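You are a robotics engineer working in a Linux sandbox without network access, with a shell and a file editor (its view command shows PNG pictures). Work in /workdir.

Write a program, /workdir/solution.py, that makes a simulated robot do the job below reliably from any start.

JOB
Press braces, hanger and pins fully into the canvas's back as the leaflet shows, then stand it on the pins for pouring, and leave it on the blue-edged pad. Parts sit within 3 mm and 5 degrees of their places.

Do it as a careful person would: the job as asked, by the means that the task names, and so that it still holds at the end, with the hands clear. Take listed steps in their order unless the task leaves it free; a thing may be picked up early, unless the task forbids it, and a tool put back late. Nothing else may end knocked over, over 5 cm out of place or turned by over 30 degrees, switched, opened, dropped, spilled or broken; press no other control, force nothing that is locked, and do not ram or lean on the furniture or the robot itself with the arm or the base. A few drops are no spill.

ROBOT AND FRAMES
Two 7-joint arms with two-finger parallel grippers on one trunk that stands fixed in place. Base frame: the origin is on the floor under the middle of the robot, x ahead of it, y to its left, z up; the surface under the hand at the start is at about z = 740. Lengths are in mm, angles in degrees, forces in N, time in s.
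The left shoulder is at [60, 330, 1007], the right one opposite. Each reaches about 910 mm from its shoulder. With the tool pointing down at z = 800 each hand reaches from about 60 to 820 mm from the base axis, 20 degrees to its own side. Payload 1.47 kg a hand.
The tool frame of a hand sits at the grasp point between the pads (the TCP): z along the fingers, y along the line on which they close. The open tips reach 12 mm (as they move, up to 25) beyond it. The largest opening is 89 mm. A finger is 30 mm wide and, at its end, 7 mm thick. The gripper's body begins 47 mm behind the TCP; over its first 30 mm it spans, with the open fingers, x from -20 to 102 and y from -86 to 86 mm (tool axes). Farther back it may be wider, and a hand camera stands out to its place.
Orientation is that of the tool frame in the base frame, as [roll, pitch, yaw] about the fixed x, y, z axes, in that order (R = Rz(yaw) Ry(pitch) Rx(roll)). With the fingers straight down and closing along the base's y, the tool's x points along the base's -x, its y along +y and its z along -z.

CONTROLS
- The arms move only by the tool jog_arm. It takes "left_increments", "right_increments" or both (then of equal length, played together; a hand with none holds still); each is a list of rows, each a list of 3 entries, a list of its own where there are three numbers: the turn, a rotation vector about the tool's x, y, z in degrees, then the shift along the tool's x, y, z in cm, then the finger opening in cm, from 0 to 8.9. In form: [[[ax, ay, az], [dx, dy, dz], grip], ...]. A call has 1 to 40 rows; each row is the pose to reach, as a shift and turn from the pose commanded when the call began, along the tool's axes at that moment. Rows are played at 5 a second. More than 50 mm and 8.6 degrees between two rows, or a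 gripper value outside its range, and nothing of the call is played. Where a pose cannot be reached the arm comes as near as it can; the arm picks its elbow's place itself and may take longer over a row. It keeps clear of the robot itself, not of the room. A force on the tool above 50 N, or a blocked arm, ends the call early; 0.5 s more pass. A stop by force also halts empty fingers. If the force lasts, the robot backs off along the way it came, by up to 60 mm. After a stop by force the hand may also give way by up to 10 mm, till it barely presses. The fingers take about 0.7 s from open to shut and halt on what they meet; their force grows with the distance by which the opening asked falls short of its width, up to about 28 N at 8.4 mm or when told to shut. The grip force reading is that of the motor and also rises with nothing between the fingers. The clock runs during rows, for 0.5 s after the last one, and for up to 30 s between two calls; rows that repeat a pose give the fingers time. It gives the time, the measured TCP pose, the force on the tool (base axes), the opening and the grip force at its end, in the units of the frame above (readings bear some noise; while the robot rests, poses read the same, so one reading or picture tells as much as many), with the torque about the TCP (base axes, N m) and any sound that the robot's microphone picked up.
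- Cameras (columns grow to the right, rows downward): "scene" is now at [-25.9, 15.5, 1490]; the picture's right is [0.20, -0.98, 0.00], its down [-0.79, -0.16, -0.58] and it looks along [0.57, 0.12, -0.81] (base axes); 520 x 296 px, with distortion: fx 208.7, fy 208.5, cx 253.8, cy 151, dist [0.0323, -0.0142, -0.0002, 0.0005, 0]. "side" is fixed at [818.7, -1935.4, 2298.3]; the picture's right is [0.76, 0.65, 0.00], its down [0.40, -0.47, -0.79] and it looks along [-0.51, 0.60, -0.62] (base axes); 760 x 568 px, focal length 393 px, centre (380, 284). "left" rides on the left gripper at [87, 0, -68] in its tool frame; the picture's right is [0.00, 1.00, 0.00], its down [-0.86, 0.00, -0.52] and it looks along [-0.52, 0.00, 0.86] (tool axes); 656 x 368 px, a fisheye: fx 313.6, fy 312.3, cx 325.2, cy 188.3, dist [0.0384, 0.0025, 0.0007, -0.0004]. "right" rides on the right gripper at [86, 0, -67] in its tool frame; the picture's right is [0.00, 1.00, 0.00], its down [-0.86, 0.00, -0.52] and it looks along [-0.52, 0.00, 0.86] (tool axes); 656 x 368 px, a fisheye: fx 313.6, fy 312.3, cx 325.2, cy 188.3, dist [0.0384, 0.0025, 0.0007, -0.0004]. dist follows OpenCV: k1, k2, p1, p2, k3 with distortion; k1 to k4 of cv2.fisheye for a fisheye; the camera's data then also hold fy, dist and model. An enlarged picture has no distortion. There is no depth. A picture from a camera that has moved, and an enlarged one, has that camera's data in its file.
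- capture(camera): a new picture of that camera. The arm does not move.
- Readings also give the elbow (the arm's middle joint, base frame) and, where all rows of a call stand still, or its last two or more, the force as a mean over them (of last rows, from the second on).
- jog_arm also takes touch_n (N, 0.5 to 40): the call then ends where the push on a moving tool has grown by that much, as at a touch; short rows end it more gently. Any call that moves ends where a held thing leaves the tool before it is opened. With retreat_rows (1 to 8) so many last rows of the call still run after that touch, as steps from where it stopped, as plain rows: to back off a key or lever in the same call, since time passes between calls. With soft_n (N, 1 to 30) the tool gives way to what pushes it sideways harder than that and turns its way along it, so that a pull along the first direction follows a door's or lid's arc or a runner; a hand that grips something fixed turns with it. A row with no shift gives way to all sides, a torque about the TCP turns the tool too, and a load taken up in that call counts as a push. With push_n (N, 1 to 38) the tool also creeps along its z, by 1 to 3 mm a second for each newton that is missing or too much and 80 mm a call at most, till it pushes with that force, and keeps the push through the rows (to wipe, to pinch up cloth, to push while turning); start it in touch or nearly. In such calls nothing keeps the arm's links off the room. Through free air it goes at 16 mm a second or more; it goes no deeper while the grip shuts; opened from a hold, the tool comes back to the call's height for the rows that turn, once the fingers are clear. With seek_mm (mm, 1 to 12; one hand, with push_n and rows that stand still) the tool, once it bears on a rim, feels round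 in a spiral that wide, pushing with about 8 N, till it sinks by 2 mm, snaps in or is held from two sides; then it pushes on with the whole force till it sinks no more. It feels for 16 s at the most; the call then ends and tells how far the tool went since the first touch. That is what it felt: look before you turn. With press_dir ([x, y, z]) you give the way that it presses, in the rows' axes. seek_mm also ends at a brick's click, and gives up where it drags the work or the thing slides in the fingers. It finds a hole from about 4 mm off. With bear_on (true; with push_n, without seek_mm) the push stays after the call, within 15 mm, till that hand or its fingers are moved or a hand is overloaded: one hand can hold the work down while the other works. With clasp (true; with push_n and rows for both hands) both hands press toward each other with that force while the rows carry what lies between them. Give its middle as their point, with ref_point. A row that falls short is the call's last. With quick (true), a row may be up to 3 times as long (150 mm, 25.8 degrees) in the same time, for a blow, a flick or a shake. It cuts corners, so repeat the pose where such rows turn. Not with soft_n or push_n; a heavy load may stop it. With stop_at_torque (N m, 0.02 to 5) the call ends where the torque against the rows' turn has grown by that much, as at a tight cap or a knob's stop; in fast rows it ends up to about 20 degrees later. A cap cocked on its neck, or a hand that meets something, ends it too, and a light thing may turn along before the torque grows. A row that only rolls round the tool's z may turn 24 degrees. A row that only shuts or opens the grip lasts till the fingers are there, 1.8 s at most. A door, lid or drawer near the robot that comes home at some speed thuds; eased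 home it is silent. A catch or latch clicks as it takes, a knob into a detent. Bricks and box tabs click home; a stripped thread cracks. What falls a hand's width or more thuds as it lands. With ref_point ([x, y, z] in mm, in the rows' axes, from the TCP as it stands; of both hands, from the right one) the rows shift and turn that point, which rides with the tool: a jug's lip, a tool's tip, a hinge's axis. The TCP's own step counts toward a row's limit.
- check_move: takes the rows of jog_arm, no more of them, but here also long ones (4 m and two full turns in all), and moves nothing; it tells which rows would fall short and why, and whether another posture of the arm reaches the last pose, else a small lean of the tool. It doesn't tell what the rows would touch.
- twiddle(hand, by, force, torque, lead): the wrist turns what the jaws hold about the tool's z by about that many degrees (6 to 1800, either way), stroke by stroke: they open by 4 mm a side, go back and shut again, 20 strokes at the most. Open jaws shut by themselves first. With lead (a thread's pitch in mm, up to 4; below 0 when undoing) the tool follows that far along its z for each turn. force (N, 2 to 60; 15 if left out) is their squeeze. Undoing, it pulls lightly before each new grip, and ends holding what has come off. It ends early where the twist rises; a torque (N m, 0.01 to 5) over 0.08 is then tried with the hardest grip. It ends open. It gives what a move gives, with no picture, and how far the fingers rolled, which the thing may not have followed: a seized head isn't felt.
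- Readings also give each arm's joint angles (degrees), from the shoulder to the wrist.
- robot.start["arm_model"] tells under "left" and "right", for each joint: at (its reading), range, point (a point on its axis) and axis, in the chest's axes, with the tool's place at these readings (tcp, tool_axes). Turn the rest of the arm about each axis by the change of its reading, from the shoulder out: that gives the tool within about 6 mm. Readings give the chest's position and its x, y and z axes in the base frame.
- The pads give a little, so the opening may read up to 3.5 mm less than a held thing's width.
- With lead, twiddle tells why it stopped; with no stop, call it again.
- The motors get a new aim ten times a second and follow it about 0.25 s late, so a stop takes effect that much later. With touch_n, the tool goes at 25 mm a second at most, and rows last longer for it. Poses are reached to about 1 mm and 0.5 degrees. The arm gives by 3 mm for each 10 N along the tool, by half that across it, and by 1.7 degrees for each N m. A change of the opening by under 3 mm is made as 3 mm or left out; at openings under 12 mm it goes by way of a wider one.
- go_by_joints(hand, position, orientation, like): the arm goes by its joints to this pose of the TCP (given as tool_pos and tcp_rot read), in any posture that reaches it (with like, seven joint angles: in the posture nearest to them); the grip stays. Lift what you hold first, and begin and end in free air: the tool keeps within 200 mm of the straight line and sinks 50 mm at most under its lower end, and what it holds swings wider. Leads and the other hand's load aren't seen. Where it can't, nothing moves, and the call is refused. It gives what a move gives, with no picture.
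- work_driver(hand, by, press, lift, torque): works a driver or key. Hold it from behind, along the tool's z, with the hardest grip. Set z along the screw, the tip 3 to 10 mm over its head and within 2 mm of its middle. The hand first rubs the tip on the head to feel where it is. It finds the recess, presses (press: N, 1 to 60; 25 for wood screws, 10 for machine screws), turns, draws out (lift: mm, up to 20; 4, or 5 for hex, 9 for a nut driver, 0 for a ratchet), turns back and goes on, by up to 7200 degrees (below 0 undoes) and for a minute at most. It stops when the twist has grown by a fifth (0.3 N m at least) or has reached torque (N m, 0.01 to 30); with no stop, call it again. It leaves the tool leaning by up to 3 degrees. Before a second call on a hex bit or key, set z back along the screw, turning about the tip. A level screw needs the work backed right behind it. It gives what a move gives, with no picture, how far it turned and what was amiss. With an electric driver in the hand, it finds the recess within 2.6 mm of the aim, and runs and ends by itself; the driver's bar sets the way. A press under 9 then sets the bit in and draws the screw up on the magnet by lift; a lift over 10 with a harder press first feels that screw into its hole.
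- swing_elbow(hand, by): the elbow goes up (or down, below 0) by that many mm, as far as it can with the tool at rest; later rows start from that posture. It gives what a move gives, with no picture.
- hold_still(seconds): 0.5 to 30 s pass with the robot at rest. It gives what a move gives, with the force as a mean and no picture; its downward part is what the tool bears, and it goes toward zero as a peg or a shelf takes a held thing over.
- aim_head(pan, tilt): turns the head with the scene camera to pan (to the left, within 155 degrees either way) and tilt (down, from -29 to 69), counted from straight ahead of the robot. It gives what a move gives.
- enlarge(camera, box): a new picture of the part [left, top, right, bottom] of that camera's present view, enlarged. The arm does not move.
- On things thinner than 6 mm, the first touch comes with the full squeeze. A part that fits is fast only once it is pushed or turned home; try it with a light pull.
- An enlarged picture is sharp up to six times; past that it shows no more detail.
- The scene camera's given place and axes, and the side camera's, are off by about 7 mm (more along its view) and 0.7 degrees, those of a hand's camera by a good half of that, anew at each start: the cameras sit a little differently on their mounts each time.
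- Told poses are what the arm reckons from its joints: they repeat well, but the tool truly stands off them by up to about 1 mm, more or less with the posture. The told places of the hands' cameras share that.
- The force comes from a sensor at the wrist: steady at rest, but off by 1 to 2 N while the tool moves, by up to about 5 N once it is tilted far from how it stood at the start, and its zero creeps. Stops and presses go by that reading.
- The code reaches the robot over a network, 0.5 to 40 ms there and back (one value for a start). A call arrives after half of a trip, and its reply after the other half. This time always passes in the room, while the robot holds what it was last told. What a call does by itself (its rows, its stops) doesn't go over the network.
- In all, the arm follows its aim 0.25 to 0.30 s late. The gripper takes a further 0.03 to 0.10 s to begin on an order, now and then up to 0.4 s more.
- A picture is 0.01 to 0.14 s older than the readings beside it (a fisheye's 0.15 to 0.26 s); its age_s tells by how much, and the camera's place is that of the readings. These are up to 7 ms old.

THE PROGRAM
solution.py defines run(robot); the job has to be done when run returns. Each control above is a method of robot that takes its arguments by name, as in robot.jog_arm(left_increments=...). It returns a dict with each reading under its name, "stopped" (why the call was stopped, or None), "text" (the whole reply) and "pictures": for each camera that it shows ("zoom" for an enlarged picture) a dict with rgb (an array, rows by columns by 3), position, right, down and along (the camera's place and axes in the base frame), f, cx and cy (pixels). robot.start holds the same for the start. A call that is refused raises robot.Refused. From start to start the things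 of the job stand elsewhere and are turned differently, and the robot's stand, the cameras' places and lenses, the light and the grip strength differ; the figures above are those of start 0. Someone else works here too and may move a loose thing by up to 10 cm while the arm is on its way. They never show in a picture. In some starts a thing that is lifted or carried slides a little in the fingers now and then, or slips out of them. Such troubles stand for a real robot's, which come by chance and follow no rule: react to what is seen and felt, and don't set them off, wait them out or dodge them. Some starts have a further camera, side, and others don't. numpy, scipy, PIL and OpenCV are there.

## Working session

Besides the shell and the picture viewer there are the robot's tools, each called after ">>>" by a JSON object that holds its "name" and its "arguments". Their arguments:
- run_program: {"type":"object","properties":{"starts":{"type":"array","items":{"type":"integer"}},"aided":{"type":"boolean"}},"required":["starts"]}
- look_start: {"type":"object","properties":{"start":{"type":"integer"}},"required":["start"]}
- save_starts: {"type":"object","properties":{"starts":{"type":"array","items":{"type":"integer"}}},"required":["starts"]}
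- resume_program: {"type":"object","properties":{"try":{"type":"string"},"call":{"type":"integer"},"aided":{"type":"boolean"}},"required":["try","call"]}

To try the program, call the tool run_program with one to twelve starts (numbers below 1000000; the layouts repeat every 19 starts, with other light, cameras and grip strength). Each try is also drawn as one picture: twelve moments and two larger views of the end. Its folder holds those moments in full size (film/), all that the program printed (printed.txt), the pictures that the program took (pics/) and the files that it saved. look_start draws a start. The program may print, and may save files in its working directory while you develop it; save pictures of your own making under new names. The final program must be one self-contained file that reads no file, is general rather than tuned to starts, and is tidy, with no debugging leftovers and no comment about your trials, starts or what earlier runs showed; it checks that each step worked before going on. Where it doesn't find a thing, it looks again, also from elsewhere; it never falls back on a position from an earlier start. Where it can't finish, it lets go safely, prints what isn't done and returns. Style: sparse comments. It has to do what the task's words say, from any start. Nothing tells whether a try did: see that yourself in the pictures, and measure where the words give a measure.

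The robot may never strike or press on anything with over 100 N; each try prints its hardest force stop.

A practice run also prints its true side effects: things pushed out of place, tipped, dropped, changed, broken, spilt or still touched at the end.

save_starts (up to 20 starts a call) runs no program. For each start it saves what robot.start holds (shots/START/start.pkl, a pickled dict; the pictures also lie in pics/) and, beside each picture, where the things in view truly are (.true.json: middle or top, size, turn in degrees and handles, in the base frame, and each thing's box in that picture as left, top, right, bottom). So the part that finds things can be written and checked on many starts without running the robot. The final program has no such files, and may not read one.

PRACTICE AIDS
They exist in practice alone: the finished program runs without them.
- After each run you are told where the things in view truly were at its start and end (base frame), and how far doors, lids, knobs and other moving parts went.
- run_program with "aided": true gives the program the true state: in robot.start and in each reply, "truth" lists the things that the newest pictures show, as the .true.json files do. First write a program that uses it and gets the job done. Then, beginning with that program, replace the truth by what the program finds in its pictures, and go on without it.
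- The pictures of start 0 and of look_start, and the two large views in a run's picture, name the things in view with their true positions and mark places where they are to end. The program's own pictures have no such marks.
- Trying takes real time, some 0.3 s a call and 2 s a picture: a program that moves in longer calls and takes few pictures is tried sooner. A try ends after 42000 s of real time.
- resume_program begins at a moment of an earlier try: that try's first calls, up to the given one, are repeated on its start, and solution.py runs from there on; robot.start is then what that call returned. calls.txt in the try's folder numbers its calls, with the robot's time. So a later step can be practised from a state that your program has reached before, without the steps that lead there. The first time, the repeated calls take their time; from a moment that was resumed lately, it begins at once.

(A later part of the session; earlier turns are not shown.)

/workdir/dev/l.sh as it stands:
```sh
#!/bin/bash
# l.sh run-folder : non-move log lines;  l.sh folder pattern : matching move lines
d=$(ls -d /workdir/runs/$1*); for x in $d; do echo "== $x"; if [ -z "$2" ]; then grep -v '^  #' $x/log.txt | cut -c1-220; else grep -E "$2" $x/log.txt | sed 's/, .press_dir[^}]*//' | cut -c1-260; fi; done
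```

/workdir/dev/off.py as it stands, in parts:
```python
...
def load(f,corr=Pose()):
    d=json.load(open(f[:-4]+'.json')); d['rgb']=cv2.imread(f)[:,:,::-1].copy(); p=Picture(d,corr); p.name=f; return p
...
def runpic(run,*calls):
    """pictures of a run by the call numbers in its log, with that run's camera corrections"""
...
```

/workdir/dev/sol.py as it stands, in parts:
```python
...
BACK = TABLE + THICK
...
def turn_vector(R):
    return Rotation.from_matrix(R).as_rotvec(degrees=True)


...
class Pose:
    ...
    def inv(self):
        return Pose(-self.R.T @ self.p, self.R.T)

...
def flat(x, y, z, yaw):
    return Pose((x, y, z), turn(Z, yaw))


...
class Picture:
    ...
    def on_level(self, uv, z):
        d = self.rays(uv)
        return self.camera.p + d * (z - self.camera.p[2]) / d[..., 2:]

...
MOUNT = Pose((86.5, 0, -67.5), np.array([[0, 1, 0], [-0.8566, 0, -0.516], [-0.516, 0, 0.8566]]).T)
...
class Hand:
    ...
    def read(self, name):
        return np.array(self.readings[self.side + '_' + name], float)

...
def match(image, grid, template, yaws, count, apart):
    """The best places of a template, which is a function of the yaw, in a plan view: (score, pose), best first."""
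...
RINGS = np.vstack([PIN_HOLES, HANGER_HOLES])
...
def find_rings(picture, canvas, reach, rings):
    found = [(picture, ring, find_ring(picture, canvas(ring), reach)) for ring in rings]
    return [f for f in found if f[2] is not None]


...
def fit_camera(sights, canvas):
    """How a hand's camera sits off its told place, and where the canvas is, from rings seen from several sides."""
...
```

>>> {"name": "run_program", "arguments": {"starts": [5,6,7,8,9,10,11,12,13,14,15,16], "aided": true}}

```text
start 5: the program ran to its end; ended at 1261 s after 914 calls; force stops 0; side effects: pin block was pushed out of place; picture: runs/033_start5/film.png
truly, at the start (base frame, mm): blue-edged pad top [655.0, 170.0, 740.0], turned -90.0 degrees; pouring canvas middle [699.0, 174.0, 749.0], turned -90.0 degrees; long brace middle [648.0, 516.0, 765.0], turned 15.0 degrees; short brace middle [663.0, 462.0, 765.0], turned -75.0 degrees; sawtooth hanger middle [738.0, -289.0, 746.0], turned -80.0 degrees; red push pin middle [548.0, -229.0, 750.0], turned 141.0 degrees; red push pin middle [758.0, -79.0, 750.0], turned 31.0 degrees; red push pin middle [580.0, -221.0, 750.0], turned -123.0 degrees; red push pin middle [621.0, -255.0, 750.0], turned -33.0 degrees; pin block middle [630.0, -145.0, 750.0], turned -90.0 degrees; brace rest middle [656.0, 489.0, 750.0], turned -75.0 degrees
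truly, at the end (base frame, mm): blue-edged pad top [655.0, 170.0, 740.0], turned -90.0 degrees; pouring canvas middle [652.0, 139.0, 781.0], turned 90.0 degrees; long brace middle [652.0, 139.0, 777.0], turned 90.0 degrees; short brace middle [652.0, 139.0, 777.0], turned -90.0 degrees; sawtooth hanger middle [778.0, 139.0, 772.0], turned 90.0 degrees; red push pin middle [531.0, -20.0, 761.0], turned -146.0 degrees; red push pin middle [772.0, -20.0, 762.0], turned 76.0 degrees; red push pin middle [531.0, 298.0, 762.0], turned -153.0 degrees; red push pin middle [772.0, 298.0, 761.0], turned -34.0 degrees; brace rest middle [656.0, 489.0, 750.0], turned -75.0 degrees
While fitting the hanger: the right arm finds no way.
While fitting the first pin: the pin slipped in the fingers.
While fitting the third pin: the fingers met something over the pin.
The canvas stands on its pins on the pad.

start 6: the program ran to its end; ended at 1331 s after 941 calls; force stops 2, the hardest at 50 N; side effects: none; picture: runs/033_start6/film.png
truly, at the start (base frame, mm): blue-edged pad top [705.0, 70.0, 740.0], turned -90.0 degrees; pouring canvas middle [665.0, 78.0, 749.0], turned 93.0 degrees; long brace middle [656.0, 422.0, 765.0], turned -2.0 degrees; short brace middle [654.0, 366.0, 765.0], turned -92.0 degrees; sawtooth hanger middle [810.0, -212.0, 746.0], turned 138.0 degrees; red push pin middle [527.0, -307.0, 750.0], turned -163.0 degrees; red push pin middle [650.0, -161.0, 750.0], turned 79.0 degrees; red push pin middle [593.0, -332.0, 750.0], turned -85.0 degrees; red push pin middle [572.0, -243.0, 750.0], turned -151.0 degrees; pin block middle [677.0, -234.0, 750.0], turned -93.0 degrees; brace rest middle [655.0, 394.0, 750.0], turned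 -92.0 degrees
truly, at the end (base frame, mm): blue-edged pad top [705.0, 70.0, 740.0], turned -90.0 degrees; pouring canvas middle [643.0, 89.0, 782.0], turned 93.0 degrees; long brace middle [643.0, 89.0, 778.0], turned -87.0 degrees; short brace middle [643.0, 89.0, 778.0], turned -87.0 degrees; sawtooth hanger middle [769.0, 96.0, 773.0], turned 93.0 degrees; red push pin middle [531.0, -76.0, 762.0], turned 39.0 degrees; red push pin middle [772.0, -63.0, 762.0], turned -26.0 degrees; red push pin middle [755.0, 254.0, 762.0], turned -125.0 degrees; red push pin middle [514.0, 241.0, 762.0], turned 73.0 degrees
While standing the canvas on its pins: the canvas slipped in the fingers.
While standing the canvas on its pins: the canvas slipped in the fingers.
While standing the canvas on its pins: the right hand did not get to its place (stopped in row 4 (right hand): the force on the tool passed its limit at 50 N (the readings are from after the stop); the commanded pose is now the measured one).
While standing the canvas on its pins: the canvas slipped in the fingers.
The canvas stands on its pins on the pad.

start 7: the program ran to its end; ended at 1273 s after 905 calls; force stops 2, the hardest at 50 N; side effects: none; picture: runs/033_start7/film.png
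truly, at the start (base frame, mm): blue-edged pad top [655.0, -30.0, 740.0], turned -90.0 degrees; pouring canvas middle [677.0, 31.0, 749.0], turned 179.0 degrees; long brace middle [633.0, 290.0, 765.0], turned 3.0 degrees; short brace middle [636.0, 234.0, 765.0], turned -87.0 degrees; sawtooth hanger middle [683.0, -508.0, 746.0], turned -43.0 degrees; red push pin middle [521.0, -414.0, 750.0], turned -178.0 degrees; red push pin middle [648.0, -354.0, 750.0], turned -170.0 degrees; red push pin middle [767.0, -302.0, 750.0], turned -118.0 degrees; red push pin middle [659.0, -390.0, 750.0], turned -51.0 degrees; brace rest middle [634.0, 262.0, 750.0], turned -87.0 degrees; pin block middle [548.0, -329.0, 750.0], turned -90.0 degrees
truly, at the end (base frame, mm): blue-edged pad top [655.0, -30.0, 740.0], turned -90.0 degrees; pouring canvas middle [639.0, -2.0, 781.0], turned 90.0 degrees; long brace middle [639.0, -2.0, 777.0], turned -89.0 degrees; short brace middle [639.0, -2.0, 777.0], turned -90.0 degrees; sawtooth hanger middle [765.0, -1.0, 772.0], turned 90.0 degrees; red push pin middle [520.0, -162.0, 762.0], turned 48.0 degrees; red push pin middle [517.0, 156.0, 762.0], turned -44.0 degrees; red push pin middle [758.0, 158.0, 762.0], turned -130.0 degrees; red push pin middle [761.0, -160.0, 762.0], turned 42.0 degrees; pin block middle [548.0, -329.0, 750.0], turned -90.0 degrees
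While fitting the third pin: the right arm finds no way.
While standing the canvas on its pins: the canvas slipped in the fingers.
The canvas stands on its pins on the pad.

start 8: the program ran to its end; ended at 1296 s after 914 calls; force stops 1, the hardest at 50 N; side effects: none; picture: runs/033_start8/film.png
truly, at the start (base frame, mm): blue-edged pad top [605.0, 170.0, 740.0], turned -90.0 degrees; pouring canvas middle [604.0, 154.0, 749.0], turned 105.0 degrees; long brace middle [558.0, 543.0, 765.0], turned -22.0 degrees; short brace middle [537.0, 491.0, 765.0], turned -112.0 degrees; sawtooth hanger middle [629.0, -116.0, 746.0], turned -38.0 degrees; red push pin middle [719.0, -131.0, 750.0], turned 77.0 degrees; red push pin middle [592.0, -199.0, 757.0], turned -3.0 degrees; red push pin middle [475.0, -239.0, 750.0], turned -113.0 degrees; red push pin middle [418.0, -257.0, 750.0], turned -177.0 degrees; pin block middle [490.0, -148.0, 750.0], turned -91.0 degrees; brace rest middle [548.0, 517.0, 750.0], turned -112.0 degrees
truly, at the end (base frame, mm): blue-edged pad top [605.0, 170.0, 740.0], turned -90.0 degrees; pouring canvas middle [595.0, 140.0, 781.0], turned 90.0 degrees; long brace middle [595.0, 140.0, 777.0], turned -90.0 degrees; short brace middle [595.0, 140.0, 777.0], turned -90.0 degrees; sawtooth hanger middle [721.0, 141.0, 772.0], turned 90.0 degrees; red push pin middle [474.0, 299.0, 762.0], turned 72.0 degrees; red push pin middle [717.0, -18.0, 762.0], turned -141.0 degrees; red push pin middle [715.0, 300.0, 762.0], turned -53.0 degrees; red push pin middle [476.0, -19.0, 762.0], turned -105.0 degrees; brace rest middle [548.0, 517.0, 750.0], turned -112.0 degrees
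While fitting the long brace: the long brace slipped in the fingers.
While fitting the fourth pin: the canvas slipped in the fingers.
While standing the canvas on its pins: the canvas slipped in the fingers.
While standing the canvas on its pins: the canvas slipped in the fingers.
The canvas stands on its pins on the pad.

start 9: the program ran to its end; ended at 1800 s after 1288 calls; force stops 0; side effects: none; picture: runs/033_start9/film.png
truly, at the start (base frame, mm): blue-edged pad top [505.0, 20.0, 740.0], turned -90.0 degrees; pouring canvas middle [497.0, 46.0, 749.0], turned 97.0 degrees; long brace middle [550.0, 371.0, 765.0], turned -13.0 degrees; short brace middle [538.0, 316.0, 765.0], turned -103.0 degrees; sawtooth hanger middle [340.0, -419.0, 746.0], turned -1.0 degrees; red push pin middle [590.0, -350.0, 750.0], turned -176.0 degrees; red push pin middle [628.0, -291.0, 750.0], turned -139.0 degrees; red push pin middle [369.0, -319.0, 750.0], turned 178.0 degrees; red push pin middle [421.0, -427.0, 750.0], turned -91.0 degrees; brace rest middle [544.0, 344.0, 750.0], turned -103.0 degrees; pin block middle [480.0, -295.0, 750.0], turned -90.0 degrees; leaflet middle [792.0, 77.0, 873.0], turned -90.0 degrees
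truly, at the end (base frame, mm): 
While fitting the hanger: the hanger slipped in the fingers.
While fitting the hanger: the hanger could not be picked up.
While fitting the hanger: the hanger could not be picked up.
While fitting the hanger: the left hand cannot reach there.
While fitting the hanger: the hanger could not be picked up.
While fitting the hanger: the hanger could not be picked up.
While fitting the hanger: the hanger could not be picked up.
While fitting the hanger: the hanger could not be picked up.
Not done: fitting the hanger, fitting the first pin, fitting the second pin, fitting the third pin, fitting the fourth pin, standing the canvas on its pins.

start 10: the program ran to its end; ended at 1032 s after 757 calls; force stops 0; side effects: none; picture: runs/033_start10/film.png
truly, at the start (base frame, mm): blue-edged pad top [705.0, -30.0, 740.0], turned -90.0 degrees; pouring canvas middle [692.0, 13.0, 749.0], turned -93.0 degrees; long brace middle [643.0, 341.0, 765.0], turned -8.0 degrees; short brace middle [635.0, 286.0, 765.0], turned -98.0 degrees; sawtooth hanger middle [559.0, -430.0, 746.0], turned -57.0 degrees; red push pin middle [821.0, -363.0, 750.0], turned -32.0 degrees; red push pin middle [655.0, -488.0, 750.0], turned -24.0 degrees; red push pin middle [779.0, -418.0, 750.0], turned -5.0 degrees; red push pin middle [549.0, -325.0, 750.0], turned -151.0 degrees; pin block middle [692.0, -334.0, 750.0], turned -99.0 degrees; brace rest middle [639.0, 313.0, 750.0], turned -98.0 degrees
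truly, at the end (base frame, mm): blue-edged pad top [705.0, -30.0, 740.0], turned -90.0 degrees; pouring canvas middle [669.0, -2.0, 781.0], turned 91.0 degrees; long brace middle [669.0, -2.0, 777.0], turned 91.0 degrees; short brace middle [669.0, -2.0, 777.0], turned 91.0 degrees; sawtooth hanger middle [795.0, -1.0, 772.0], turned 90.0 degrees; red push pin middle [547.0, 155.0, 761.0], turned -74.0 degrees; red push pin middle [788.0, 158.0, 762.0], turned -134.0 degrees; red push pin middle [791.0, -160.0, 762.0], turned 146.0 degrees; red push pin middle [550.0, -162.0, 762.0], turned 50.0 degrees
While fitting the third pin: the right arm finds no way.
The canvas stands on its pins on the pad.

start 11: the program ran to its end; ended at 1392 s after 1086 calls; force stops 0; side effects: pour pin on the floor; picture: runs/033_start11/film.png
truly, at the start (base frame, mm): blue-edged pad top [505.0, 120.0, 740.0], turned -90.0 degrees; pouring canvas middle [539.0, 105.0, 749.0], turned 176.0 degrees; long brace middle [571.0, 474.0, 765.0], turned 3.0 degrees; short brace middle [574.0, 418.0, 765.0], turned -87.0 degrees; sawtooth hanger middle [338.0, -288.0, 746.0], turned 26.0 degrees; red push pin middle [402.0, -287.0, 750.0], turned -93.0 degrees; red push pin middle [517.0, -167.0, 770.0], turned 50.0 degrees; red push pin middle [544.0, -270.0, 750.0], turned -118.0 degrees; red push pin middle [523.0, -286.0, 750.0], turned -56.0 degrees; pin block middle [480.0, -195.0, 750.0], turned -90.0 degrees; brace rest middle [572.0, 446.0, 750.0], turned -87.0 degrees
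truly, at the end (base frame, mm): blue-edged pad top [505.0, 120.0, 740.0], turned -90.0 degrees; pouring canvas middle [436.0, 160.0, 749.0], turned 90.0 degrees; long brace middle [436.0, 160.0, 753.0], turned -90.0 degrees; short brace middle [436.0, 160.0, 753.0], turned -90.0 degrees; sawtooth hanger middle [310.0, 159.0, 758.0], turned 90.0 degrees; red push pin middle [558.0, 2.0, 768.0], turned -64.0 degrees; red push pin middle [263.0, 124.0, 10.0], turned 147.0 degrees; red push pin middle [544.0, -270.0, 750.0], turned -118.0 degrees; red push pin middle [523.0, -287.0, 750.0], turned -56.0 degrees; pin block middle [426.0, 237.0, 768.0], turned -62.0 degrees; brace rest middle [572.0, 446.0, 750.0], turned -87.0 degrees
While fitting the short brace: the short brace did not snap home.
While fitting the first pin: the right hand did not get to its place (out of reach).
While fitting the second pin: the pin slipped in the fingers.
While fitting the second pin: the left hand did not get to its place (out of reach).
While fitting the second pin: the left hand did not get to its place (out of reach).
While fitting the second pin: the left arm finds no way.
While fitting the second pin: the pin 0 did not snap home.
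While fitting the second pin: the right hand cannot reach there.
While fitting the second pin: the pin has shifted in the fingers.
While fitting the second pin: the pin is not where it was.
Not done: fitting the second pin, fitting the third pin, fitting the fourth pin, standing the canvas on its pins.

start 12: the program ran to its end; ended at 279 s after 205 calls; force stops 0; side effects: none; picture: runs/033_start12/film.png
truly, at the start (base frame, mm): blue-edged pad top [605.0, 20.0, 740.0], turned -90.0 degrees; pouring canvas middle [641.0, 31.0, 749.0], turned -105.0 degrees; long brace middle [692.0, 359.0, 765.0], turned -1.0 degrees; short brace middle [692.0, 303.0, 765.0], turned -91.0 degrees; sawtooth hanger middle [467.0, -253.0, 746.0], turned 110.0 degrees; red push pin middle [466.0, -315.0, 750.0], turned -177.0 degrees; red push pin middle [653.0, -430.0, 750.0], turned -87.0 degrees; red push pin middle [421.0, -385.0, 750.0], turned -173.0 degrees; red push pin middle [534.0, -401.0, 756.0], turned -98.0 degrees; pin block middle [569.0, -338.0, 750.0], turned -104.0 degrees; brace rest middle [692.0, 331.0, 750.0], turned -91.0 degrees
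truly, at the end (base frame, mm): blue-edged pad top [605.0, 20.0, 740.0], turned -90.0 degrees; pouring canvas middle [534.0, 16.0, 749.0], turned 91.0 degrees; long brace middle [692.0, 359.0, 765.0], turned -1.0 degrees; short brace middle [692.0, 303.0, 765.0], turned -91.0 degrees; sawtooth hanger middle [467.0, -253.0, 746.0], turned 110.0 degrees; red push pin middle [466.0, -315.0, 750.0], turned -177.0 degrees; red push pin middle [653.0, -430.0, 750.0], turned -87.0 degrees; red push pin middle [421.0, -385.0, 750.0], turned -173.0 degrees; red push pin middle [534.0, -401.0, 756.0], turned -98.0 degrees; pin block middle [569.0, -338.0, 750.0], turned -104.0 degrees
While fitting the long brace: the left hand cannot reach there.
While fitting the long brace: the left hand cannot reach there.
While fitting the long brace: the left hand cannot reach there.
While fitting the long brace: the left hand cannot reach there.
While fitting the long brace: the left hand cannot reach there.
While fitting the long brace: the left hand cannot reach there.
While fitting the long brace: the left hand cannot reach there.
While fitting the long brace: the left hand cannot reach there.
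Not done: fitting the long brace, fitting the short brace, fitting the hanger, fitting the first pin, fitting the second pin, fitting the third pin, fitting the fourth pin, standing the canvas on its pins.

start 13: the program ran to its end; ended at 1230 s after 900 calls; force stops 0; side effects: none; picture: runs/033_start13/film.png
truly, at the start (base frame, mm): blue-edged pad top [605.0, 120.0, 740.0], turned -90.0 degrees; pouring canvas middle [594.0, 154.0, 749.0], turned -91.0 degrees; long brace middle [581.0, 501.0, 765.0], turned 5.0 degrees; short brace middle [586.0, 445.0, 765.0], turned -85.0 degrees; sawtooth hanger middle [712.0, -190.0, 746.0], turned 86.0 degrees; red push pin middle [441.0, -162.0, 750.0], turned -126.0 degrees; red push pin middle [623.0, -98.0, 750.0], turned -73.0 degrees; red push pin middle [437.0, -195.0, 750.0], turned -162.0 degrees; red push pin middle [605.0, -224.0, 770.0], turned 170.0 degrees; pin block middle [590.0, -169.0, 750.0], turned -85.0 degrees; brace rest middle [583.0, 473.0, 750.0], turned -85.0 degrees; leaflet middle [885.0, -18.0, 873.0], turned -81.0 degrees
truly, at the end (base frame, mm): blue-edged pad top [605.0, 120.0, 740.0], turned -90.0 degrees; pouring canvas middle [537.0, 109.0, 749.0], turned 91.0 degrees; long brace middle [537.0, 109.0, 753.0], turned -89.0 degrees; short brace middle [537.0, 109.0, 753.0], turned -89.0 degrees; sawtooth hanger middle [411.0, 108.0, 758.0], turned 91.0 degrees; red push pin middle [418.0, -51.0, 769.0], turned -96.0 degrees; red push pin middle [656.0, 270.0, 769.0], turned -140.0 degrees; red push pin middle [415.0, 267.0, 769.0], turned -51.0 degrees; red push pin middle [659.0, -48.0, 769.0], turned -123.0 degrees; brace rest middle [583.0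, 473.0, 750.0], turned -85.0 degrees
While fitting the short brace: the short brace did not snap home.
While fitting the fourth pin: the right hand cannot reach there.
While standing the canvas on its pins: no way to turn the canvas over was found.
While standing the canvas on its pins: no way to turn the canvas over was found.
While standing the canvas on its pins: no way to turn the canvas over was found.
While standing the canvas on its pins: no way to turn the canvas over was found.
While standing the canvas on its pins: no way to turn the canvas over was found.
While standing the canvas on its pins: no way to turn the canvas over was found.
While standing the canvas on its pins: no way to turn the canvas over was found.
While standing the canvas on its pins: no way to turn the canvas over was found.
Not done: standing the canvas on its pins.

start 14: the program ran to its end; ended at 1053 s after 754 calls; force stops 0; side effects: none; picture: runs/033_start14/film.png
truly, at the start (base frame, mm): blue-edged pad top [505.0, 120.0, 740.0], turned -90.0 degrees; pouring canvas middle [521.0, 140.0, 749.0], turned 16.0 degrees; long brace middle [472.0, 482.0, 765.0], turned 4.0 degrees; short brace middle [476.0, 426.0, 765.0], turned -86.0 degrees; sawtooth hanger middle [321.0, -138.0, 746.0], turned 1.0 degrees; red push pin middle [652.0, -170.0, 750.0], turned -13.0 degrees; red push pin middle [337.0, -216.0, 750.0], turned -136.0 degrees; red push pin middle [579.0, -168.0, 770.0], turned 122.0 degrees; red push pin middle [567.0, -296.0, 757.0], turned -81.0 degrees; brace rest middle [474.0, 454.0, 750.0], turned -86.0 degrees; pin block middle [518.0, -211.0, 750.0], turned -104.0 degrees; leaflet middle [852.0, 123.0, 873.0], turned -91.0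 degrees
truly, at the end (base frame, mm): blue-edged pad top [505.0, 120.0, 740.0], turned -90.0 degrees; pouring canvas middle [493.0, 89.0, 781.0], turned 90.0 degrees; long brace middle [493.0, 89.0, 777.0], turned -90.0 degrees; short brace middle [493.0, 89.0, 777.0], turned -90.0 degrees; sawtooth hanger middle [619.0, 89.0, 772.0], turned 90.0 degrees; red push pin middle [614.0, 248.0, 762.0], turned 101.0 degrees; red push pin middle [373.0, -71.0, 762.0], turned 74.0 degrees; red push pin middle [373.0, 247.0, 762.0], turned -116.0 degrees; red push pin middle [614.0, -70.0, 762.0], turned 59.0 degrees; brace rest middle [474.0, 454.0, 750.0], turned -86.0 degrees; pin block middle [518.0, -211.0, 750.0], turned -104.0 degrees
While fitting the first pin: the right arm finds no way.
The canvas stands on its pins on the pad.

start 15: the program ran to its end; ended at 1185 s after 869 calls; force stops 0; side effects: none; picture: runs/033_start15/film.png
truly, at the start (base frame, mm): blue-edged pad top [555.0, -30.0, 740.0], turned -90.0 degrees; pouring canvas middle [565.0, 9.0, 749.0], turned -85.0 degrees; long brace middle [620.0, 323.0, 765.0], turned 5.0 degrees; short brace middle [625.0, 267.0, 765.0], turned -85.0 degrees; sawtooth hanger middle [575.0, -391.0, 746.0], turned 91.0 degrees; red push pin middle [471.0, -458.0, 750.0], turned -96.0 degrees; red push pin middle [675.0, -317.0, 750.0], turned -169.0 degrees; red push pin middle [361.0, -226.0, 750.0], turned 111.0 degrees; red push pin middle [407.0, -432.0, 750.0], turned -156.0 degrees; pin block middle [445.0, -299.0, 750.0], turned -91.0 degrees; brace rest middle [623.0, 295.0, 750.0], turned -85.0 degrees
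truly, at the end (base frame, mm): blue-edged pad top [555.0, -30.0, 740.0], turned -90.0 degrees; pouring canvas middle [545.0, -28.0, 781.0], turned 89.0 degrees; long brace middle [545.0, -28.0, 777.0], turned -91.0 degrees; short brace middle [545.0, -28.0, 777.0], turned -91.0 degrees; sawtooth hanger middle [671.0, -29.0, 772.0], turned 89.0 degrees; red push pin middle [422.0, -185.0, 762.0], turned 49.0 degrees; red push pin middle [667.0, 130.0, 762.0], turned -44.0 degrees; red push pin middle [427.0, 133.0, 761.0], turned -72.0 degrees; red push pin middle [663.0, -188.0, 761.0], turned 27.0 degrees; pin block middle [445.0, -299.0, 750.0], turned -91.0 degrees
While fitting the second pin: the pin 0 did not snap home.
While standing the canvas on its pins: the canvas slipped in the fingers.
While standing the canvas on its pins: the canvas slipped in the fingers.
The canvas stands on its pins on the pad.

start 16: the program ran to its end; ended at 1053 s after 923 calls; force stops 0; side effects: none; picture: runs/033_start16/film.png
truly, at the start (base frame, mm): blue-edged pad top [555.0, 20.0, 740.0], turned -90.0 degrees; pouring canvas middle [582.0, 75.0, 749.0], turned -94.0 degrees; long brace middle [496.0, 398.0, 765.0], turned 12.0 degrees; short brace middle [507.0, 343.0, 765.0], turned -78.0 degrees; sawtooth hanger middle [776.0, -264.0, 746.0], turned -3.0 degrees; red push pin middle [557.0, -363.0, 750.0], turned 109.0 degrees; red push pin middle [438.0, -310.0, 770.0], turned -1.0 degrees; red push pin middle [401.0, -302.0, 750.0], turned 73.0 degrees; red push pin middle [651.0, -244.0, 750.0], turned 150.0 degrees; pin block middle [530.0, -295.0, 750.0], turned -90.0 degrees; brace rest middle [501.0, 370.0, 750.0], turned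 -78.0 degrees
truly, at the end (base frame, mm): blue-edged pad top [555.0, 20.0, 740.0], turned -90.0 degrees; pouring canvas middle [582.0, 75.0, 749.0], turned -94.0 degrees; long brace middle [496.0, 398.0, 765.0], turned 12.0 degrees; short brace middle [507.0, 343.0, 765.0], turned -78.0 degrees; sawtooth hanger middle [776.0, -264.0, 746.0], turned -3.0 degrees; red push pin middle [557.0, -363.0, 750.0], turned 109.0 degrees; red push pin middle [438.0, -310.0, 770.0], turned -1.0 degrees; red push pin middle [401.0, -302.0, 750.0], turned 73.0 degrees; red push pin middle [651.0, -244.0, 750.0], turned 150.0 degrees; brace rest middle [501.0, 370.0, 750.0], turned -78.0 degrees; pin block middle [530.0, -295.0, 750.0], turned -90.0 degrees
While measuring the right camera: the right camera could not be measured.
While measuring the right camera: the right camera could not be measured.
While measuring the right camera: the right camera could not be measured.
While measuring the right camera: the right camera could not be measured.
While measuring the right camera: the right camera could not be measured.
While measuring the right camera: the right camera could not be measured.
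While measuring the right camera: the right camera could not be measured.
While measuring the right camera: the right camera could not be measured.
Not done: measuring the right camera, finding the small parts, finding the braces, laying out the canvas, fitting the long brace, fitting the short brace, fitting the hanger, fitting the first pin, fitting the second pin, fitting the third pin, fitting the fourth pin, standing the canvas on its pins.
```

```bash
cd /workdir
dev/l.sh 033_start16 | head -40
```

```text
== /workdir/runs/033_start16
pad 0.21 <[540.  10. 740.] [0. 0. 0.]> canvas <[566.3  68.8 758. ] [ 0.   0.  86.2]> leaflet <[739.8  91.7 740. ] [ -0.    0.  -89.2]>
canvas 0.70 <[582.6  70.7 758. ] [-0.   0.  86.2]> [np.float64(0.04999997444737564), np.float64(0.9500000255526244)]
back up 1.93
   -> <[583.7  72.5 758. ] [  0.   -0.  -93.8]> [{'centre': [582.0, 75.0, 749.0], 'yaw': -94.0, 'tilt': 0}]
calibration 23 <[-1.3  0.7  4.4] [-0.  -0.1 -0.3]> <[582.4  75.7 758. ] [  0.   -0.  -93.5]> 23
STATE 44 1 clock 54.30
canvas 0.69 <[581.8  75.6 758. ] [ 0.   0.  86.2]> [np.float64(-0.04999930570970051), np.float64(1.0499993057097006)]
back up 1.99
   -> <[581.9  76.4 758. ] [ -0.   -0.  -93.7]> [{'centre': [582.0, 75.0, 749.0], 'yaw': -94.0, 'tilt': 0}]
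calibration 22 <[-2.8  2.7 -1.9] [-0.   0.4 -0. ]> <[580.4  74.7 758. ] [ -0.   -0.  -93.7]> 17
canvas 0.70 <[581.5  75.6 758. ] [ 0.   0.  86.2]> [np.float64(-0.049999946151872816), np.float64(1.0499999461518728)]
back up 1.99
   -> <[581.6  76.5 758. ] [ -0.   -0.  -93.7]> [{'centre': [582.0, 75.0, 749.0], 'yaw': -94.0, 'tilt': 0}]
calibration 22 <[-2.6  2.8 -2. ] [-0.   0.4 -0.1]> <[580.4  74.6 758. ] [ -0.   -0.  -93.6]> 17
canvas 0.69 <[581.6  75.6 758. ] [ 0.   0.  86.2]> [np.float64(-0.04999992907455037), np.float64(1.0499999290745503)]
back up 1.98
   -> <[581.7  76.4 758. ] [ -0.   -0.  -93.7]> [{'centre': [582.0, 75.0, 749.0], 'yaw': -94.0, 'tilt': 0}]
calibration 22 <[-2.7  2.9 -1.9] [ 0.   0.4 -0. ]> <[580.6  74.7 758. ] [ -0.   -0.  -93.6]> 17
TROUBLE measuring the right camera the right camera could not be measured call 155
canvas 0.69 <[581.4  75.4 758. ] [ 0.   0.  86.2]> [np.float64(-0.049999929468401434), np.float64(1.0499999294684015)]
back up 1.99
   -> <[581.5  76.3 758. ] [ -0.   -0.  -93.7]> [{'centre': [582.0, 75.0, 749.0], 'yaw': -94.0, 'tilt': 0}]
calibration 22 <[-2.7  3.2 -1.9] [ 0.1  0.4 -0. ]> <[580.5  74.8 758. ] [ -0.   -0.  -93.6]> 16
canvas 0.69 <[581.4  75.6 758. ] [ 0.   0.  86.2]> [np.float64(-0.04999994519532876), np.float64(1.0499999451953288)]
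back up 1.99
   -> <[581.5  76.5 758. ] [ -0.   -0.  -93.7]> [{'centre': [582.0, 75.0, 749.0], 'yaw': -94.0, 'tilt': 0}]
calibration 22 <[-2.7  3.  -2. ] [ 0.   0.4 -0. ]> <[580.4  74.7 758. ] [ -0.   -0.  -93.6]> 17
canvas 0.69 <[581.7  75.8 758. ] [ 0.   0.  86.2]> [np.float64(-0.04999995005057196), np.float64(1.049999950050572)]
back up 1.99
   -> <[581.8  76.6 758. ] [ -0.   -0.  -93.7]> [{'centre': [582.0, 75.0, 749.0], 'yaw': -94.0, 'tilt': 0}]
calibration 22 <[-2.4  2.6 -1.9] [-0.   0.4 -0.1]> <[580.4  74.9 758. ] [ -0.   -0.  -93.6]> 17
TROUBLE measuring the right camera the right camera could not be measured call 264
canvas 0.69 <[581.6  75.6 758. ] [ 0.   0.  86.2]> [np.float64(-0.04999993566855135), np.float64(1.0499999356685514)]
back up 1.99
   -> <[581.6  76.5 758. ] [ -0.   -0.  -93.7]> [{'centre': [582.0, 75.0, 749.0], 'yaw': -94.0, 'tilt': 0}]
calibration 22 <[-2.5  2.7 -2.2] [-0.   0.4 -0.1]> <[580.4  74.7 758. ] [ -0.   -0.  -93.6]> 17
canvas 0.70 <[581.5  75.6 758. ] [ 0.   0.  86.2]> [np.float64(-0.04999994480649197), np.float64(1.049999944806492)]
back up 1.98
   -> <[581.6  76.5 758. ] [ -0.   -0.  -93.7]> [{'centre': [582.0, 75.0, 749.0], 'yaw': -94.0, 'tilt': 0}]
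```

```bash
cd /workdir && sed -n '/STATE 44/,/^calibration/p' runs/033_start16/log.txt | cut -c1-170; grep -h '^calibration' runs/03[23]*/log.txt | awk '{print $2, $NF}' | tr '\n' ';'
```

```text
STATE 44 1 clock 54.30
  #45 57s go_ l [466.5, 342.3, 980.0] [177.3, -20.7, 2.7] F [0.1, -0.1, 0.1] g 88.80 q [-9, -27, 6, 148, 9, 39, -7]   
  #46 58s go_ l [299.5, 499.8, 1007.4] [179.8, 0.0, 35.2] F [-0.1, 0.3, 0.2] g 88.80 q [-35, -37, -1, 143, 0, 74, 0]   
  #47 59s jog l [299.9, 499.5, 1007.1] [180.0, 0.2, 35.1] F [-0.1, 0.1, 0.1] g 88.80 q [-35, -36, 0, 142, 0, 74, 0]   
  #48 62s go_ r [519.3, -322.7, 1044.3] [176.9, -14.3, 1.9] F [0.0, 0.1, 0.1] g 88.80 q [-7, -15, 8, 124, -1, 56, 0]   
  #49 63s go_ r [548.4, 49.3, 1057.2] [179.9, -29.1, 38.1] F [-0.5, -0.2, 0.0] g 88.80 q [24, 7, 15, 106, -3, 39, 2]   
  #50 65s jog r [548.5, 49.5, 1057.1] [-180.0, -29.2, 37.9] F [-0.4, 0.0, -0.1] g 88.80 q [24, 7, 15, 106, -3, 39, 2]   
  #52 pic {'camera': 'right', 'box': [146, 0, 505, 355]}
canvas 0.69 <[581.8  75.6 758. ] [ 0.   0.  86.2]> [np.float64(-0.04999930570970051), np.float64(1.0499993057097006)]
back up 1.99
   -> <[581.9  76.4 758. ] [ -0.   -0.  -93.7]> [{'centre': [582.0, 75.0, 749.0], 'yaw': -94.0, 'tilt': 0}]
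  #53 69s go_ r [604.6, 33.6, 989.2] [-180.0, -25.9, 117.8] F [-0.1, -0.5, -0.1] g 88.80 q [18, 40, 12, 61, 18, 80, -94]   
  #54 70s jog r [604.4, 33.8, 989.5] [-180.0, -25.9, 117.8] F [-0.1, -0.4, 0.0] g 88.80 q [18, 40, 12, 62, 18, 80, -94]   
  #56 pic {'camera': 'right', 'box': [116, 0, 534, 368]}
  #57 73s go_ r [554.5, -26.0, 937.1] [179.3, -27.3, 117.5] F [-0.1, -0.4, -0.3] g 88.80 q [11, 24, 13, 94, 24, 66, -105]   
  #58 74s go_ r [471.4, -115.8, 870.0] [179.8, -26.3, 113.3] F [0.1, -0.4, 0.0] g 88.80 q [5, 9, 12, 125, 31, 53, -116]   
  #59 75s jog r [472.2, -113.9, 827.1] [-179.9, -25.8, 113.3] F [-0.1, -0.5, -0.3] g 88.80 q [6, 14, 13, 126, 32, 47, -119]   
  #61 pic {'camera': 'right', 'box': [270, 110, 374, 214]}
  #62 77s jog r [471.7, -115.2, 869.3] [-179.9, -25.7, 113.2] F [-0.2, -0.4, -0.6] g 88.80 q [5, 9, 12, 125, 30, 53, -116]   
  #63 78s go_ r [472.3, -115.2, 940.6] [-180.0, -25.7, 113.2] F [-0.1, -0.3, -0.1] g 88.80 q [5, 3, 12, 120, 28, 63, -111]   
  #64 81s go_ r [414.2, -101.6, 940.2] [-179.9, -26.0, 33.0] F [-0.4, 0.2, 0.1] g 88.80 q [26, -22, 8, 154, 8, 23, -6]   
  #65 82s jog r [414.7, -102.1, 826.5] [179.9, -26.0, 33.3] F [-0.5, 0.3, 0.0] g 88.80 q [28, -2, 8, 159, 10, -3, -8]   
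  #67 pic {'camera': 'right', 'box': [270, 109, 374, 213]}
  #68 84s jog r [415.7, -102.8, 870.1] [179.8, -26.1, 33.3] F [-0.4, 0.0, -0.2] g 88.80 q [26, -11, 8, 158, 8, 7, -7]   
  #69 88s go_ r [417.9, -42.7, 870.2] [179.9, -26.0, -46.7] F [-0.5, -0.1, 0.5] g 88.80 q [57, 8, -8, 126, -32, 53, 117]   
  #70 88s jog r [417.9, -43.1, 826.8] [179.8, -26.0, -46.6] F [-0.5, 0.0, 0.7] g 88.80 q [56, 13, -8, 128, -34, 47, 120]   
  #72 pic {'camera': 'right', 'box': [271, 109, 375, 213]}
  #73 91s jog r [416.6, -42.8, 869.2] [-179.9, -25.9, -47.1] F [-0.6, -0.3, 0.5] g 88.80 q [56, 8, -7, 126, -32, 53, 117]   
  #74 92s go_ r [502.8, 38.6, 935.8] [-179.8, -27.2, -46.2] F [-0.5, -0.1, 0.7] g 88.80 q [55, 24, -6, 94, -27, 67, 107]   
  #75 94s go_ r [546.6, 105.5, 987.4] [179.9, -26.2, -42.3] F [-0.2, 0.1, 0.6] g 88.80 q [56, 39, -8, 62, -22, 81, 96]   
  #76 94s jog r [545.6, 104.9, 986.6] [-179.8, -25.9, -42.0] F [-0.3, -0.1, 0.6] g 88.80 q [56, 38, -8, 64, -22, 79, 96]   
  #78 pic {'camera': 'right', 'box': [115, 0, 533, 368]}
  #79 97s go_ r [536.5, 100.5, 920.5] [-166.9, -25.5, 1.5] F [-0.5, -0.1, -0.3] g 88.80 q [47, 20, -4, 110, -12, 23, 49]   
  #80 99s go_ r [462.0, -21.5, 933.7] [-179.6, -56.0, 37.6] F [-0.8, -0.2, -0.2] g 88.80 q [45, 2, -8, 157, -3, -34, 2]   
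  #81 100s jog r [461.7, -19.6, 933.6] [179.2, -56.1, 38.7] F [-0.8, -0.3, -0.2] g 88.80 q [45, 2, -8, 156, -1, -34, 0]   
  #83 pic {'camera': 'right', 'box': [114, 0, 532, 368]}
calibration 22 <[-2.8  2.7 -1.9] [-0.   0.4 -0. ]> <[580.4  74.7 758. ] [ -0.   -0.  -93.7]> 17
23 23;23 23;20 20;21 20;22 22;24 20;21 21;21 21;22 22;23 23;22 22;23 20;20 20;21 21;21 21;21 21;24 24;21 21;24 24;23 23;23 23;22 17;22 17;22 17;22 16;22 17;22 17;22 17;22 17;22 17;22 16;22 17;22 17;22 17;22 17;22 17;22 17;22 17;22 17;22 17;22 17;22 17;22 17;22 17;22 17;21 21;21 21;20 20;23 23;21 21;22 22;21 21;23 23;21 21;21 18;
```

```bash
cd /workdir/dev && cat > t24.py <<'EOF'
from off import *
import re
def rawpics(run,a,b):
    d=glob.glob('/workdir/runs/%s'%run)[0]
    L=open(d+'/log.txt').read().split('\n')
    files=sorted(glob.glob(d+'/pics/*zoom.png'),key=lambda f:int(f.split('/')[-1].split('_')[0]))
    out=[];k=0;last=None
    for l in L:
        m=re.match(r'  #(\d+) \d+s (jog|go_) (\w) (\[.*?\]) (\[.*?\])',l)
        if m: last=(eval(m.group(4)),eval(m.group(5)))
        if ' pic ' in l and 'box' in l:
            c=int(l.split()[0][1:])
            if a<=c<=b: out.append((c,files[k],last))
            k+=1
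    return out
if __name__=='__main__':
  canvas=flat(581.9,76.4,758,-93.7)
  S=[];ims=[]
  for c,f,last in rawpics('033_start16',50,84):
    p=load(f); T=Pose(last[0],Rotation.from_euler('xyz',last[1],degrees=True).as_matrix())
    print(c,(T.inv()@p.told).p, turn_vector(MOUNT.R.T@(T.inv()@p.told).R))
    p.told=Pose(T(MOUNT.p),p.told.R); p.camera=p.told; p.c=c
    S+=find_rings(p,canvas,13,RINGS)
  corr,cv,n=fit_camera(S,canvas); print(corr,cv,n,len(S))
  for p,ring,uv in S: print(p.c,ring,(p.on_level(uv,BACK)-cv(ring))[:2])
EOF
python3 t24.py
```

```text
52 [ 87.14  -0.63 -68.15] [-0.1   0.   -0.02]
56 [ 88.18   1.03 -67.68] [-0.01 -0.05  0.01]
61 [ 87.77   0.03 -68.64] [-0.06  0.02  0.08]
67 [ 87.74  -0.43 -68.8 ] [ 0.01 -0.02  0.02]
72 [ 86.37  -0.52 -69.02] [-0.19 -0.07 -0.05]
78 [ 86.52  -0.65 -69.04] [-0.14 -0.06 -0.04]
83 [ 87.37  -0.56 -67.93] [-0.08 -0.05  0.02]
<[-2.2  2.4 -2. ] [-0.1  0.4 -0. ]> <[580.5  74.3 758. ] [  0.    0.  -93.6]> 22 27
52 [158.8 120.6   0. ] [0.12 0.06]
52 [-158.8  120.6    0. ] [-0.41 -0.02]
52 [-158.8 -120.6    0. ] [0.3  0.05]
52 [ 158.8 -120.6    0. ] [ 0.26 -0.3 ]
52 [ 19.  125.9   0. ] [0.15 0.1 ]
52 [-19.  125.9   0. ] [0.04 0.05]
56 [158.8 120.6   0. ] [ 0.38 -0.06]
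56 [-158.8  120.6    0. ] [-0.19 -0.21]
56 [-158.8 -120.6    0. ] [0.3  0.33]
56 [ 158.8 -120.6    0. ] [ 0.01 -0.73]
56 [ 19.  125.9   0. ] [ 0.36 -0.11]
56 [-19.  125.9   0. ] [ 0.2  -0.23]
61 [ 158.8 -120.6    0. ] [0.64 0.94]
67 [ 158.8 -120.6    0. ] [-0.23  0.26]
72 [ 158.8 -120.6    0. ] [0.06 0.06]
78 [158.8 120.6   0. ] [-0.07 -0.42]
78 [-158.8  120.6    0. ] [-0.44 -0.29]
78 [-158.8 -120.6    0. ] [ 0.46 -0.2 ]
78 [ 158.8 -120.6    0. ] [-0.16 -0.37]
78 [ 19.  125.9   0. ] [-0.   -0.18]
78 [-19.  125.9   0. ] [ 0.04 -0.22]
83 [158.8 120.6   0. ] [-1.92  1.04]
83 [-158.8  120.6    0. ] [-3.3  0.1]
83 [-158.8 -120.6    0. ] [-1.72  0.18]
83 [ 158.8 -120.6    0. ] [-0.67  0.23]
83 [ 19.  125.9   0. ] [-2.27  0.63]
83 [-19.  125.9   0. ] [-2.47  0.4 ]
```

```bash
cd /workdir && dev/l.sh 033_start12 | sed -n '/^long brace/,$p' | head -24 | cut -c1-200; dev/l.sh 033_start13 | grep -A22 'STATE [0-9]* 12 ' | cut -c1-200; ls runs/033_start13/state*; grep -o "'leaflet':Box([^)]*)[^)]*))" runs/033_start13/state*.py | tail -1
```

```text
long brace [(np.float64(0.91), [693.0, 359.0, 769.0]), (np.float64(0.15), [605.0, 227.0, 772.0]), (np.float64(0.0), [730.0, 302.0, 767.0]), (np.float64(0.0), [613.0, 255.0, 772.0]), (np.float64(0.0), 
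   -> <[692.8 359.2 768.8] [ -0.    0.  179.2]> [{'centre': [692.0, 359.0, 765.0], 'yaw': -1.0, 'tilt': 0}]
STATE 112 4 clock 139.40
canvas 0.72 <[641.3  31.5 758. ] [ 0.   0.  74.8]> [np.float64(-0.04999982107748952), np.float64(1.0499998210774895)]
back up 1.97
   -> <[641.5  31.6 758. ] [  -0.    -0.  -105.2]> [{'centre': [641.0, 31.0, 749.0], 'yaw': -105.0, 'tilt': 0}]
lay out <[532.6  17.3 758. ] [ 0.   0.  90.9]> 109.78 163.86
check canvas <[641.4  31.2 758. ] [  -0.    -0.  -105.1]> 0.83 [0.8 0.9]
canvas 0.81 <[534.2  16.3 758. ] [-0.  -0.  91.1]> [np.float64(1.0499996807278755), np.float64(-0.04999968072787553)]
back up 2.00
   -> <[534.   16.4 758. ] [-0.  -0.  91.1]> [{'centre': [534.0, 16.0, 749.0], 'yaw': 91.0, 'tilt': 0}]
lay out <[532.6  17.3 758. ] [ 0.   0.  90.9]> 1.62 0.21
STATE 137 5 clock 186.90
long brace [(np.float64(0.91), [693.0, 359.0, 769.0]), (np.float64(0.07), [605.0, 227.0, 772.0]), (np.float64(0.0), [613.0, 252.0, 773.0]), (np.float64(0.0), [730.0, 302.0, 767.0]), (np.float64(0.07),
   -> <[692.9 359.1 768.6] [  0.    0.  179.2]> [{'centre': [692.0, 359.0, 765.0], 'yaw': -1.0, 'tilt': 0}]
TROUBLE fitting the long brace the left hand cannot reach there call 141
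canvas 0.81 <[534.4  16.6 758. ] [-0.  -0.  91.1]> [np.float64(1.0499999999937453), np.float64(-0.04999999999374521)]
back up 2.01
   -> <[534.2  16.6 758. ] [-0.  -0.  91.1]> [{'centre': [534.0, 16.0, 749.0], 'yaw': 91.0, 'tilt': 0}]
lay out <[532.6  17.3 758. ] [ 0.   0.  90.9]> 1.68 0.22
long brace [(np.float64(0.92), [693.0, 359.0, 769.0]), (np.float64(0.09), [604.0, 227.0, 772.0]), (np.float64(0.0), [611.0, 253.0, 772.0]), (np.float64(0.0), [730.0, 302.0, 766.0]), (np.float64(0.09),
   -> <[692.6 359.2 768.6] [ -0.    0.  179.2]> [{'centre': [692.0, 359.0, 765.0], 'yaw': -1.0, 'tilt': 0}]
TROUBLE fitting the long brace the left hand cannot reach there call 148
canvas 0.80 <[534.2  16.6 758. ] [-0.  -0.  91.1]> [np.float64(1.0499999999764569), np.float64(-0.049999999976456815)]
STATE 843 12 clock 1135.50
canvas 0.76 <[532.6 134.1 758. ] [-0.  -0.  92.7]> [np.float64(0.8634170045614692), np.float64(0.08846718538031756)]
back up 2.04
   -> <[532.6 134.1 758. ] [-0.  -0.  92.7]> [{'centre': [532.0, 133.0, 749.0], 'yaw': 93.0, 'tilt': 0}]
lay out <[536.8 109.  758. ] [ 0.   0.  90.4]> 25.45 2.36
check canvas <[532.  133.5 758. ] [ 0.  -0.  92.8]> 0.68 [0.59 0.81]
canvas 0.74 <[538.1 110.  758. ] [-0.  -0.  90.6]> [np.float64(0.8158706415712553), np.float64(0.10081846232053873)]
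back up 2.05
   -> <[538.1 110.  758. ] [-0.  -0.  90.6]> [{'centre': [537.0, 109.0, 749.0], 'yaw': 91.0, 'tilt': 0}]
lay out <[536.8 109.  758. ] [ 0.   0.  90.4]> 1.68 0.22
TROUBLE standing the canvas on its pins no way to turn the canvas over was found call 869
canvas 0.75 <[537.9 110.  758. ] [-0.  -0.  90.6]> [np.float64(0.862376249471413), np.float64(0.11005719918725454)]
back up 2.03
   -> <[537.9 110.  758. ] [-0.  -0.  90.6]> [{'centre': [537.0, 109.0, 749.0], 'yaw': 91.0, 'tilt': 0}]
lay out <[536.8 109.  758. ] [ 0.   0.  90.4]> 1.52 0.21
TROUBLE standing the canvas on its pins no way to turn the canvas over was found call 873
canvas 0.75 <[537.9 110.  758. ] [-0.  -0.  90.6]> [np.float64(0.7825040545206434), np.float64(0.10854310050984162)]
back up 2.04
   -> <[537.9 110.  758. ] [-0.  -0.  90.6]> [{'centre': [537.0, 109.0, 749.0], 'yaw': 91.0, 'tilt': 0}]
lay out <[536.8 109.  758. ] [ 0.   0.  90.4]> 1.54 0.20
TROUBLE standing the canvas on its pins no way to turn the canvas over was found call 877
canvas 0.75 <[537.8 110.1 758. ] [-0.  -0.  90.6]> [np.float64(0.86563180836526), np.float64(0.1069303322106478)]
back up 2.04
runs/033_start13/state110.py
runs/033_start13/state135.py
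runs/033_start13/state181.py
runs/033_start13/state328.py
runs/033_start13/state414.py
runs/033_start13/state43.py
runs/033_start13/state521.py
runs/033_start13/state626.py
runs/033_start13/state694.py
runs/033_start13/state82.py
runs/033_start13/state843.py
runs/033_start13/state99.py
runs/033_start13/state99.py:'leaflet':Box(Pose([867.7293014131542, -11.681372149741183, 863.0522259145562],[[0.20830430221559326, 0.4591736039364698, -0.8635791331004175], [-0.9780640662332304, 0.09778880393765646, -0.18392398475392419], [-4.668398407630911e-06, 0.88294787573924, 0.46947103074180146]]),np.array([218.0, 158.0, 28.0]))
```

```bash
cd /workdir && cat dev/fake.py dev/t16.py; head -3 runs/033_start13/log.txt | cut -c1-200
```

```text
from off import *
import pickle
class Fake:
    def __init__(s,n): s.start=pickle.load(open('/workdir/shots/%d/start.pkl'%(n%19),'rb')); s.truth=None
def bench(n,pins=None):
    b=Bench(Fake(n)); T=truth(n)
    b.pad=flat(*T['blue-edged pad'][0][0],0)
    c,yaw,_=T.get('leaflet',[(b.pad.p+(285,0,133),-90,0)])[0]; foot=flat(*c,yaw); b.put_leaflet(flat(*(c-turn(Z,yaw)@SHEET((0,150,0)))[:2],TABLE,yaw))
    c,yaw,_=T['pin block'][0]; b.things['block']=Box(flat(*c,yaw),np.array([55.,90,10]))
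    c,yaw,_=T.get('brace rest',[(b.pad.p+(0,340,10),-90,0)])[0]; b.things['rest']=Box(flat(*c,yaw),np.array([56.,112,10]))
    if pins: b.put_pins(pins)
    b.put_canvas(work_place(b,90))
    return b
def scan_pins(n):
    import os
    d='/workdir/runs/010_start%d'%n; f=d+'/pins.pkl'
    if not os.path.exists(f):
        F=sorted(glob.glob(d+'/pics/*zoom.png'))[-4:-1]; cal=pickle.load(open(d+'/cal.pkl','rb')); P=[load(x,Pose(cal[2],cal[3])) for x in F]
        pad=flat(*truth(n)['blue-edged pad'][0][0],0); old=sol.dbg; sol.dbg=lambda*a:None
        pins=find_pins(P,Box(pad@Pose((10,-340,0)),(270,200))); sol.dbg=old
        pickle.dump([(p.p,p.R) for p in pins],open(f,'wb'))
    return [Pose(*p) for p in pickle.load(open(f,'rb'))]
from fake import *
L=[]; sol.dbg=lambda *a: L.append(a) if a[0]=="turning" else None
def setq(b,h,q):
    p,R=(a[0] for a in h.chain.forward(q[None])[:2])
    b.readings[h.side+'_joint angles']=q; b.readings[h.side+'_tool_pos']=p; b.readings[h.side+'_tcp_rot']=Rotation.from_matrix(R).as_euler('xyz',degrees=True)
def follow(h,q,way):
    out=[]
    for P in way: q,m=h.chain.solve(P.p[None],P.R[None],q[None],16); q=q[0]; out.append(q)
    return np.array(out)
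def least(h,q):
    best=np.inf
    for k,r in enumerate(h.routes(q)):
        best=min(best,h.crowding(h.joints,*r,q))
        if not best: break
    return k,round(best)
if __name__=='__main__':
  for n in map(int,sys.argv[1:]):
    b=bench(n); t=time.time()
    for h in (b.left,b.right): setq(b,h,h.plan([[h.rest]])[1])
    for k,h in enumerate(PIN_HOLES): b.fitted['pin %d'%k]=Box(Pose(h+Z*16),np.array((11,11,16)))
    b.put_canvas(b.canvas)
    print(n,b.pad.p[:2],b.canvas.p[:2].round(),end=' ')
    try: giver,arc,(grip,way,q),(tg,stand,tq)=plan_turning(b)
    except Trouble as e: print(e); continue
    print(len(L),[round(x,1) if isinstance(x,float) else x for x in min(L,key=lambda a:a[5]+a[6]+a[4]/200)[1:]],end=" "); L.clear(); q=q.posture; tq=tq.posture
    Q=follow(giver,q,way); setq(b,giver,Q[len(arc)]); b.put_canvas(arc[-1]); taker=giver.other
    a=least(taker,tq); setq(b,taker,follow(taker,tq,[arc[-1]@tg])[0]); setq(b,giver,Q[-1])
    print(grip.p.round(),'J4',Q[:,3].max().round(),'vs taker',giver.room(Q[len(arc):],56,taker.limbs(),True).min().round(),'taker route',a,'park',least(giver,giver.plan([[giver.rest]])[1]),round(time.time()-t),flush=True)
  #1 2s go_ l [362.6, 391.3, 1037.6] [-179.6, -0.5, -72.9] F [-0.1, 0.0, -0.1] g 88.70 q [-2, -34, -7, 136, -4, 78, -80]   
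  #2 5s go_ l [299.7, 499.9, 1006.5] [179.9, 0.0, 35.1] F [0.3, -0.1, 0.1] g 88.70 q [-39, -37, 3, 143, 2, 74, -2]   
  #3 5s jog l [299.7, 499.8, 1007.5] [180.0, 0.0, 34.9] F [0.2, -0.1, -0.1] g 88.70 q [-39, -37, 3, 142, 2, 74, -2]   
```

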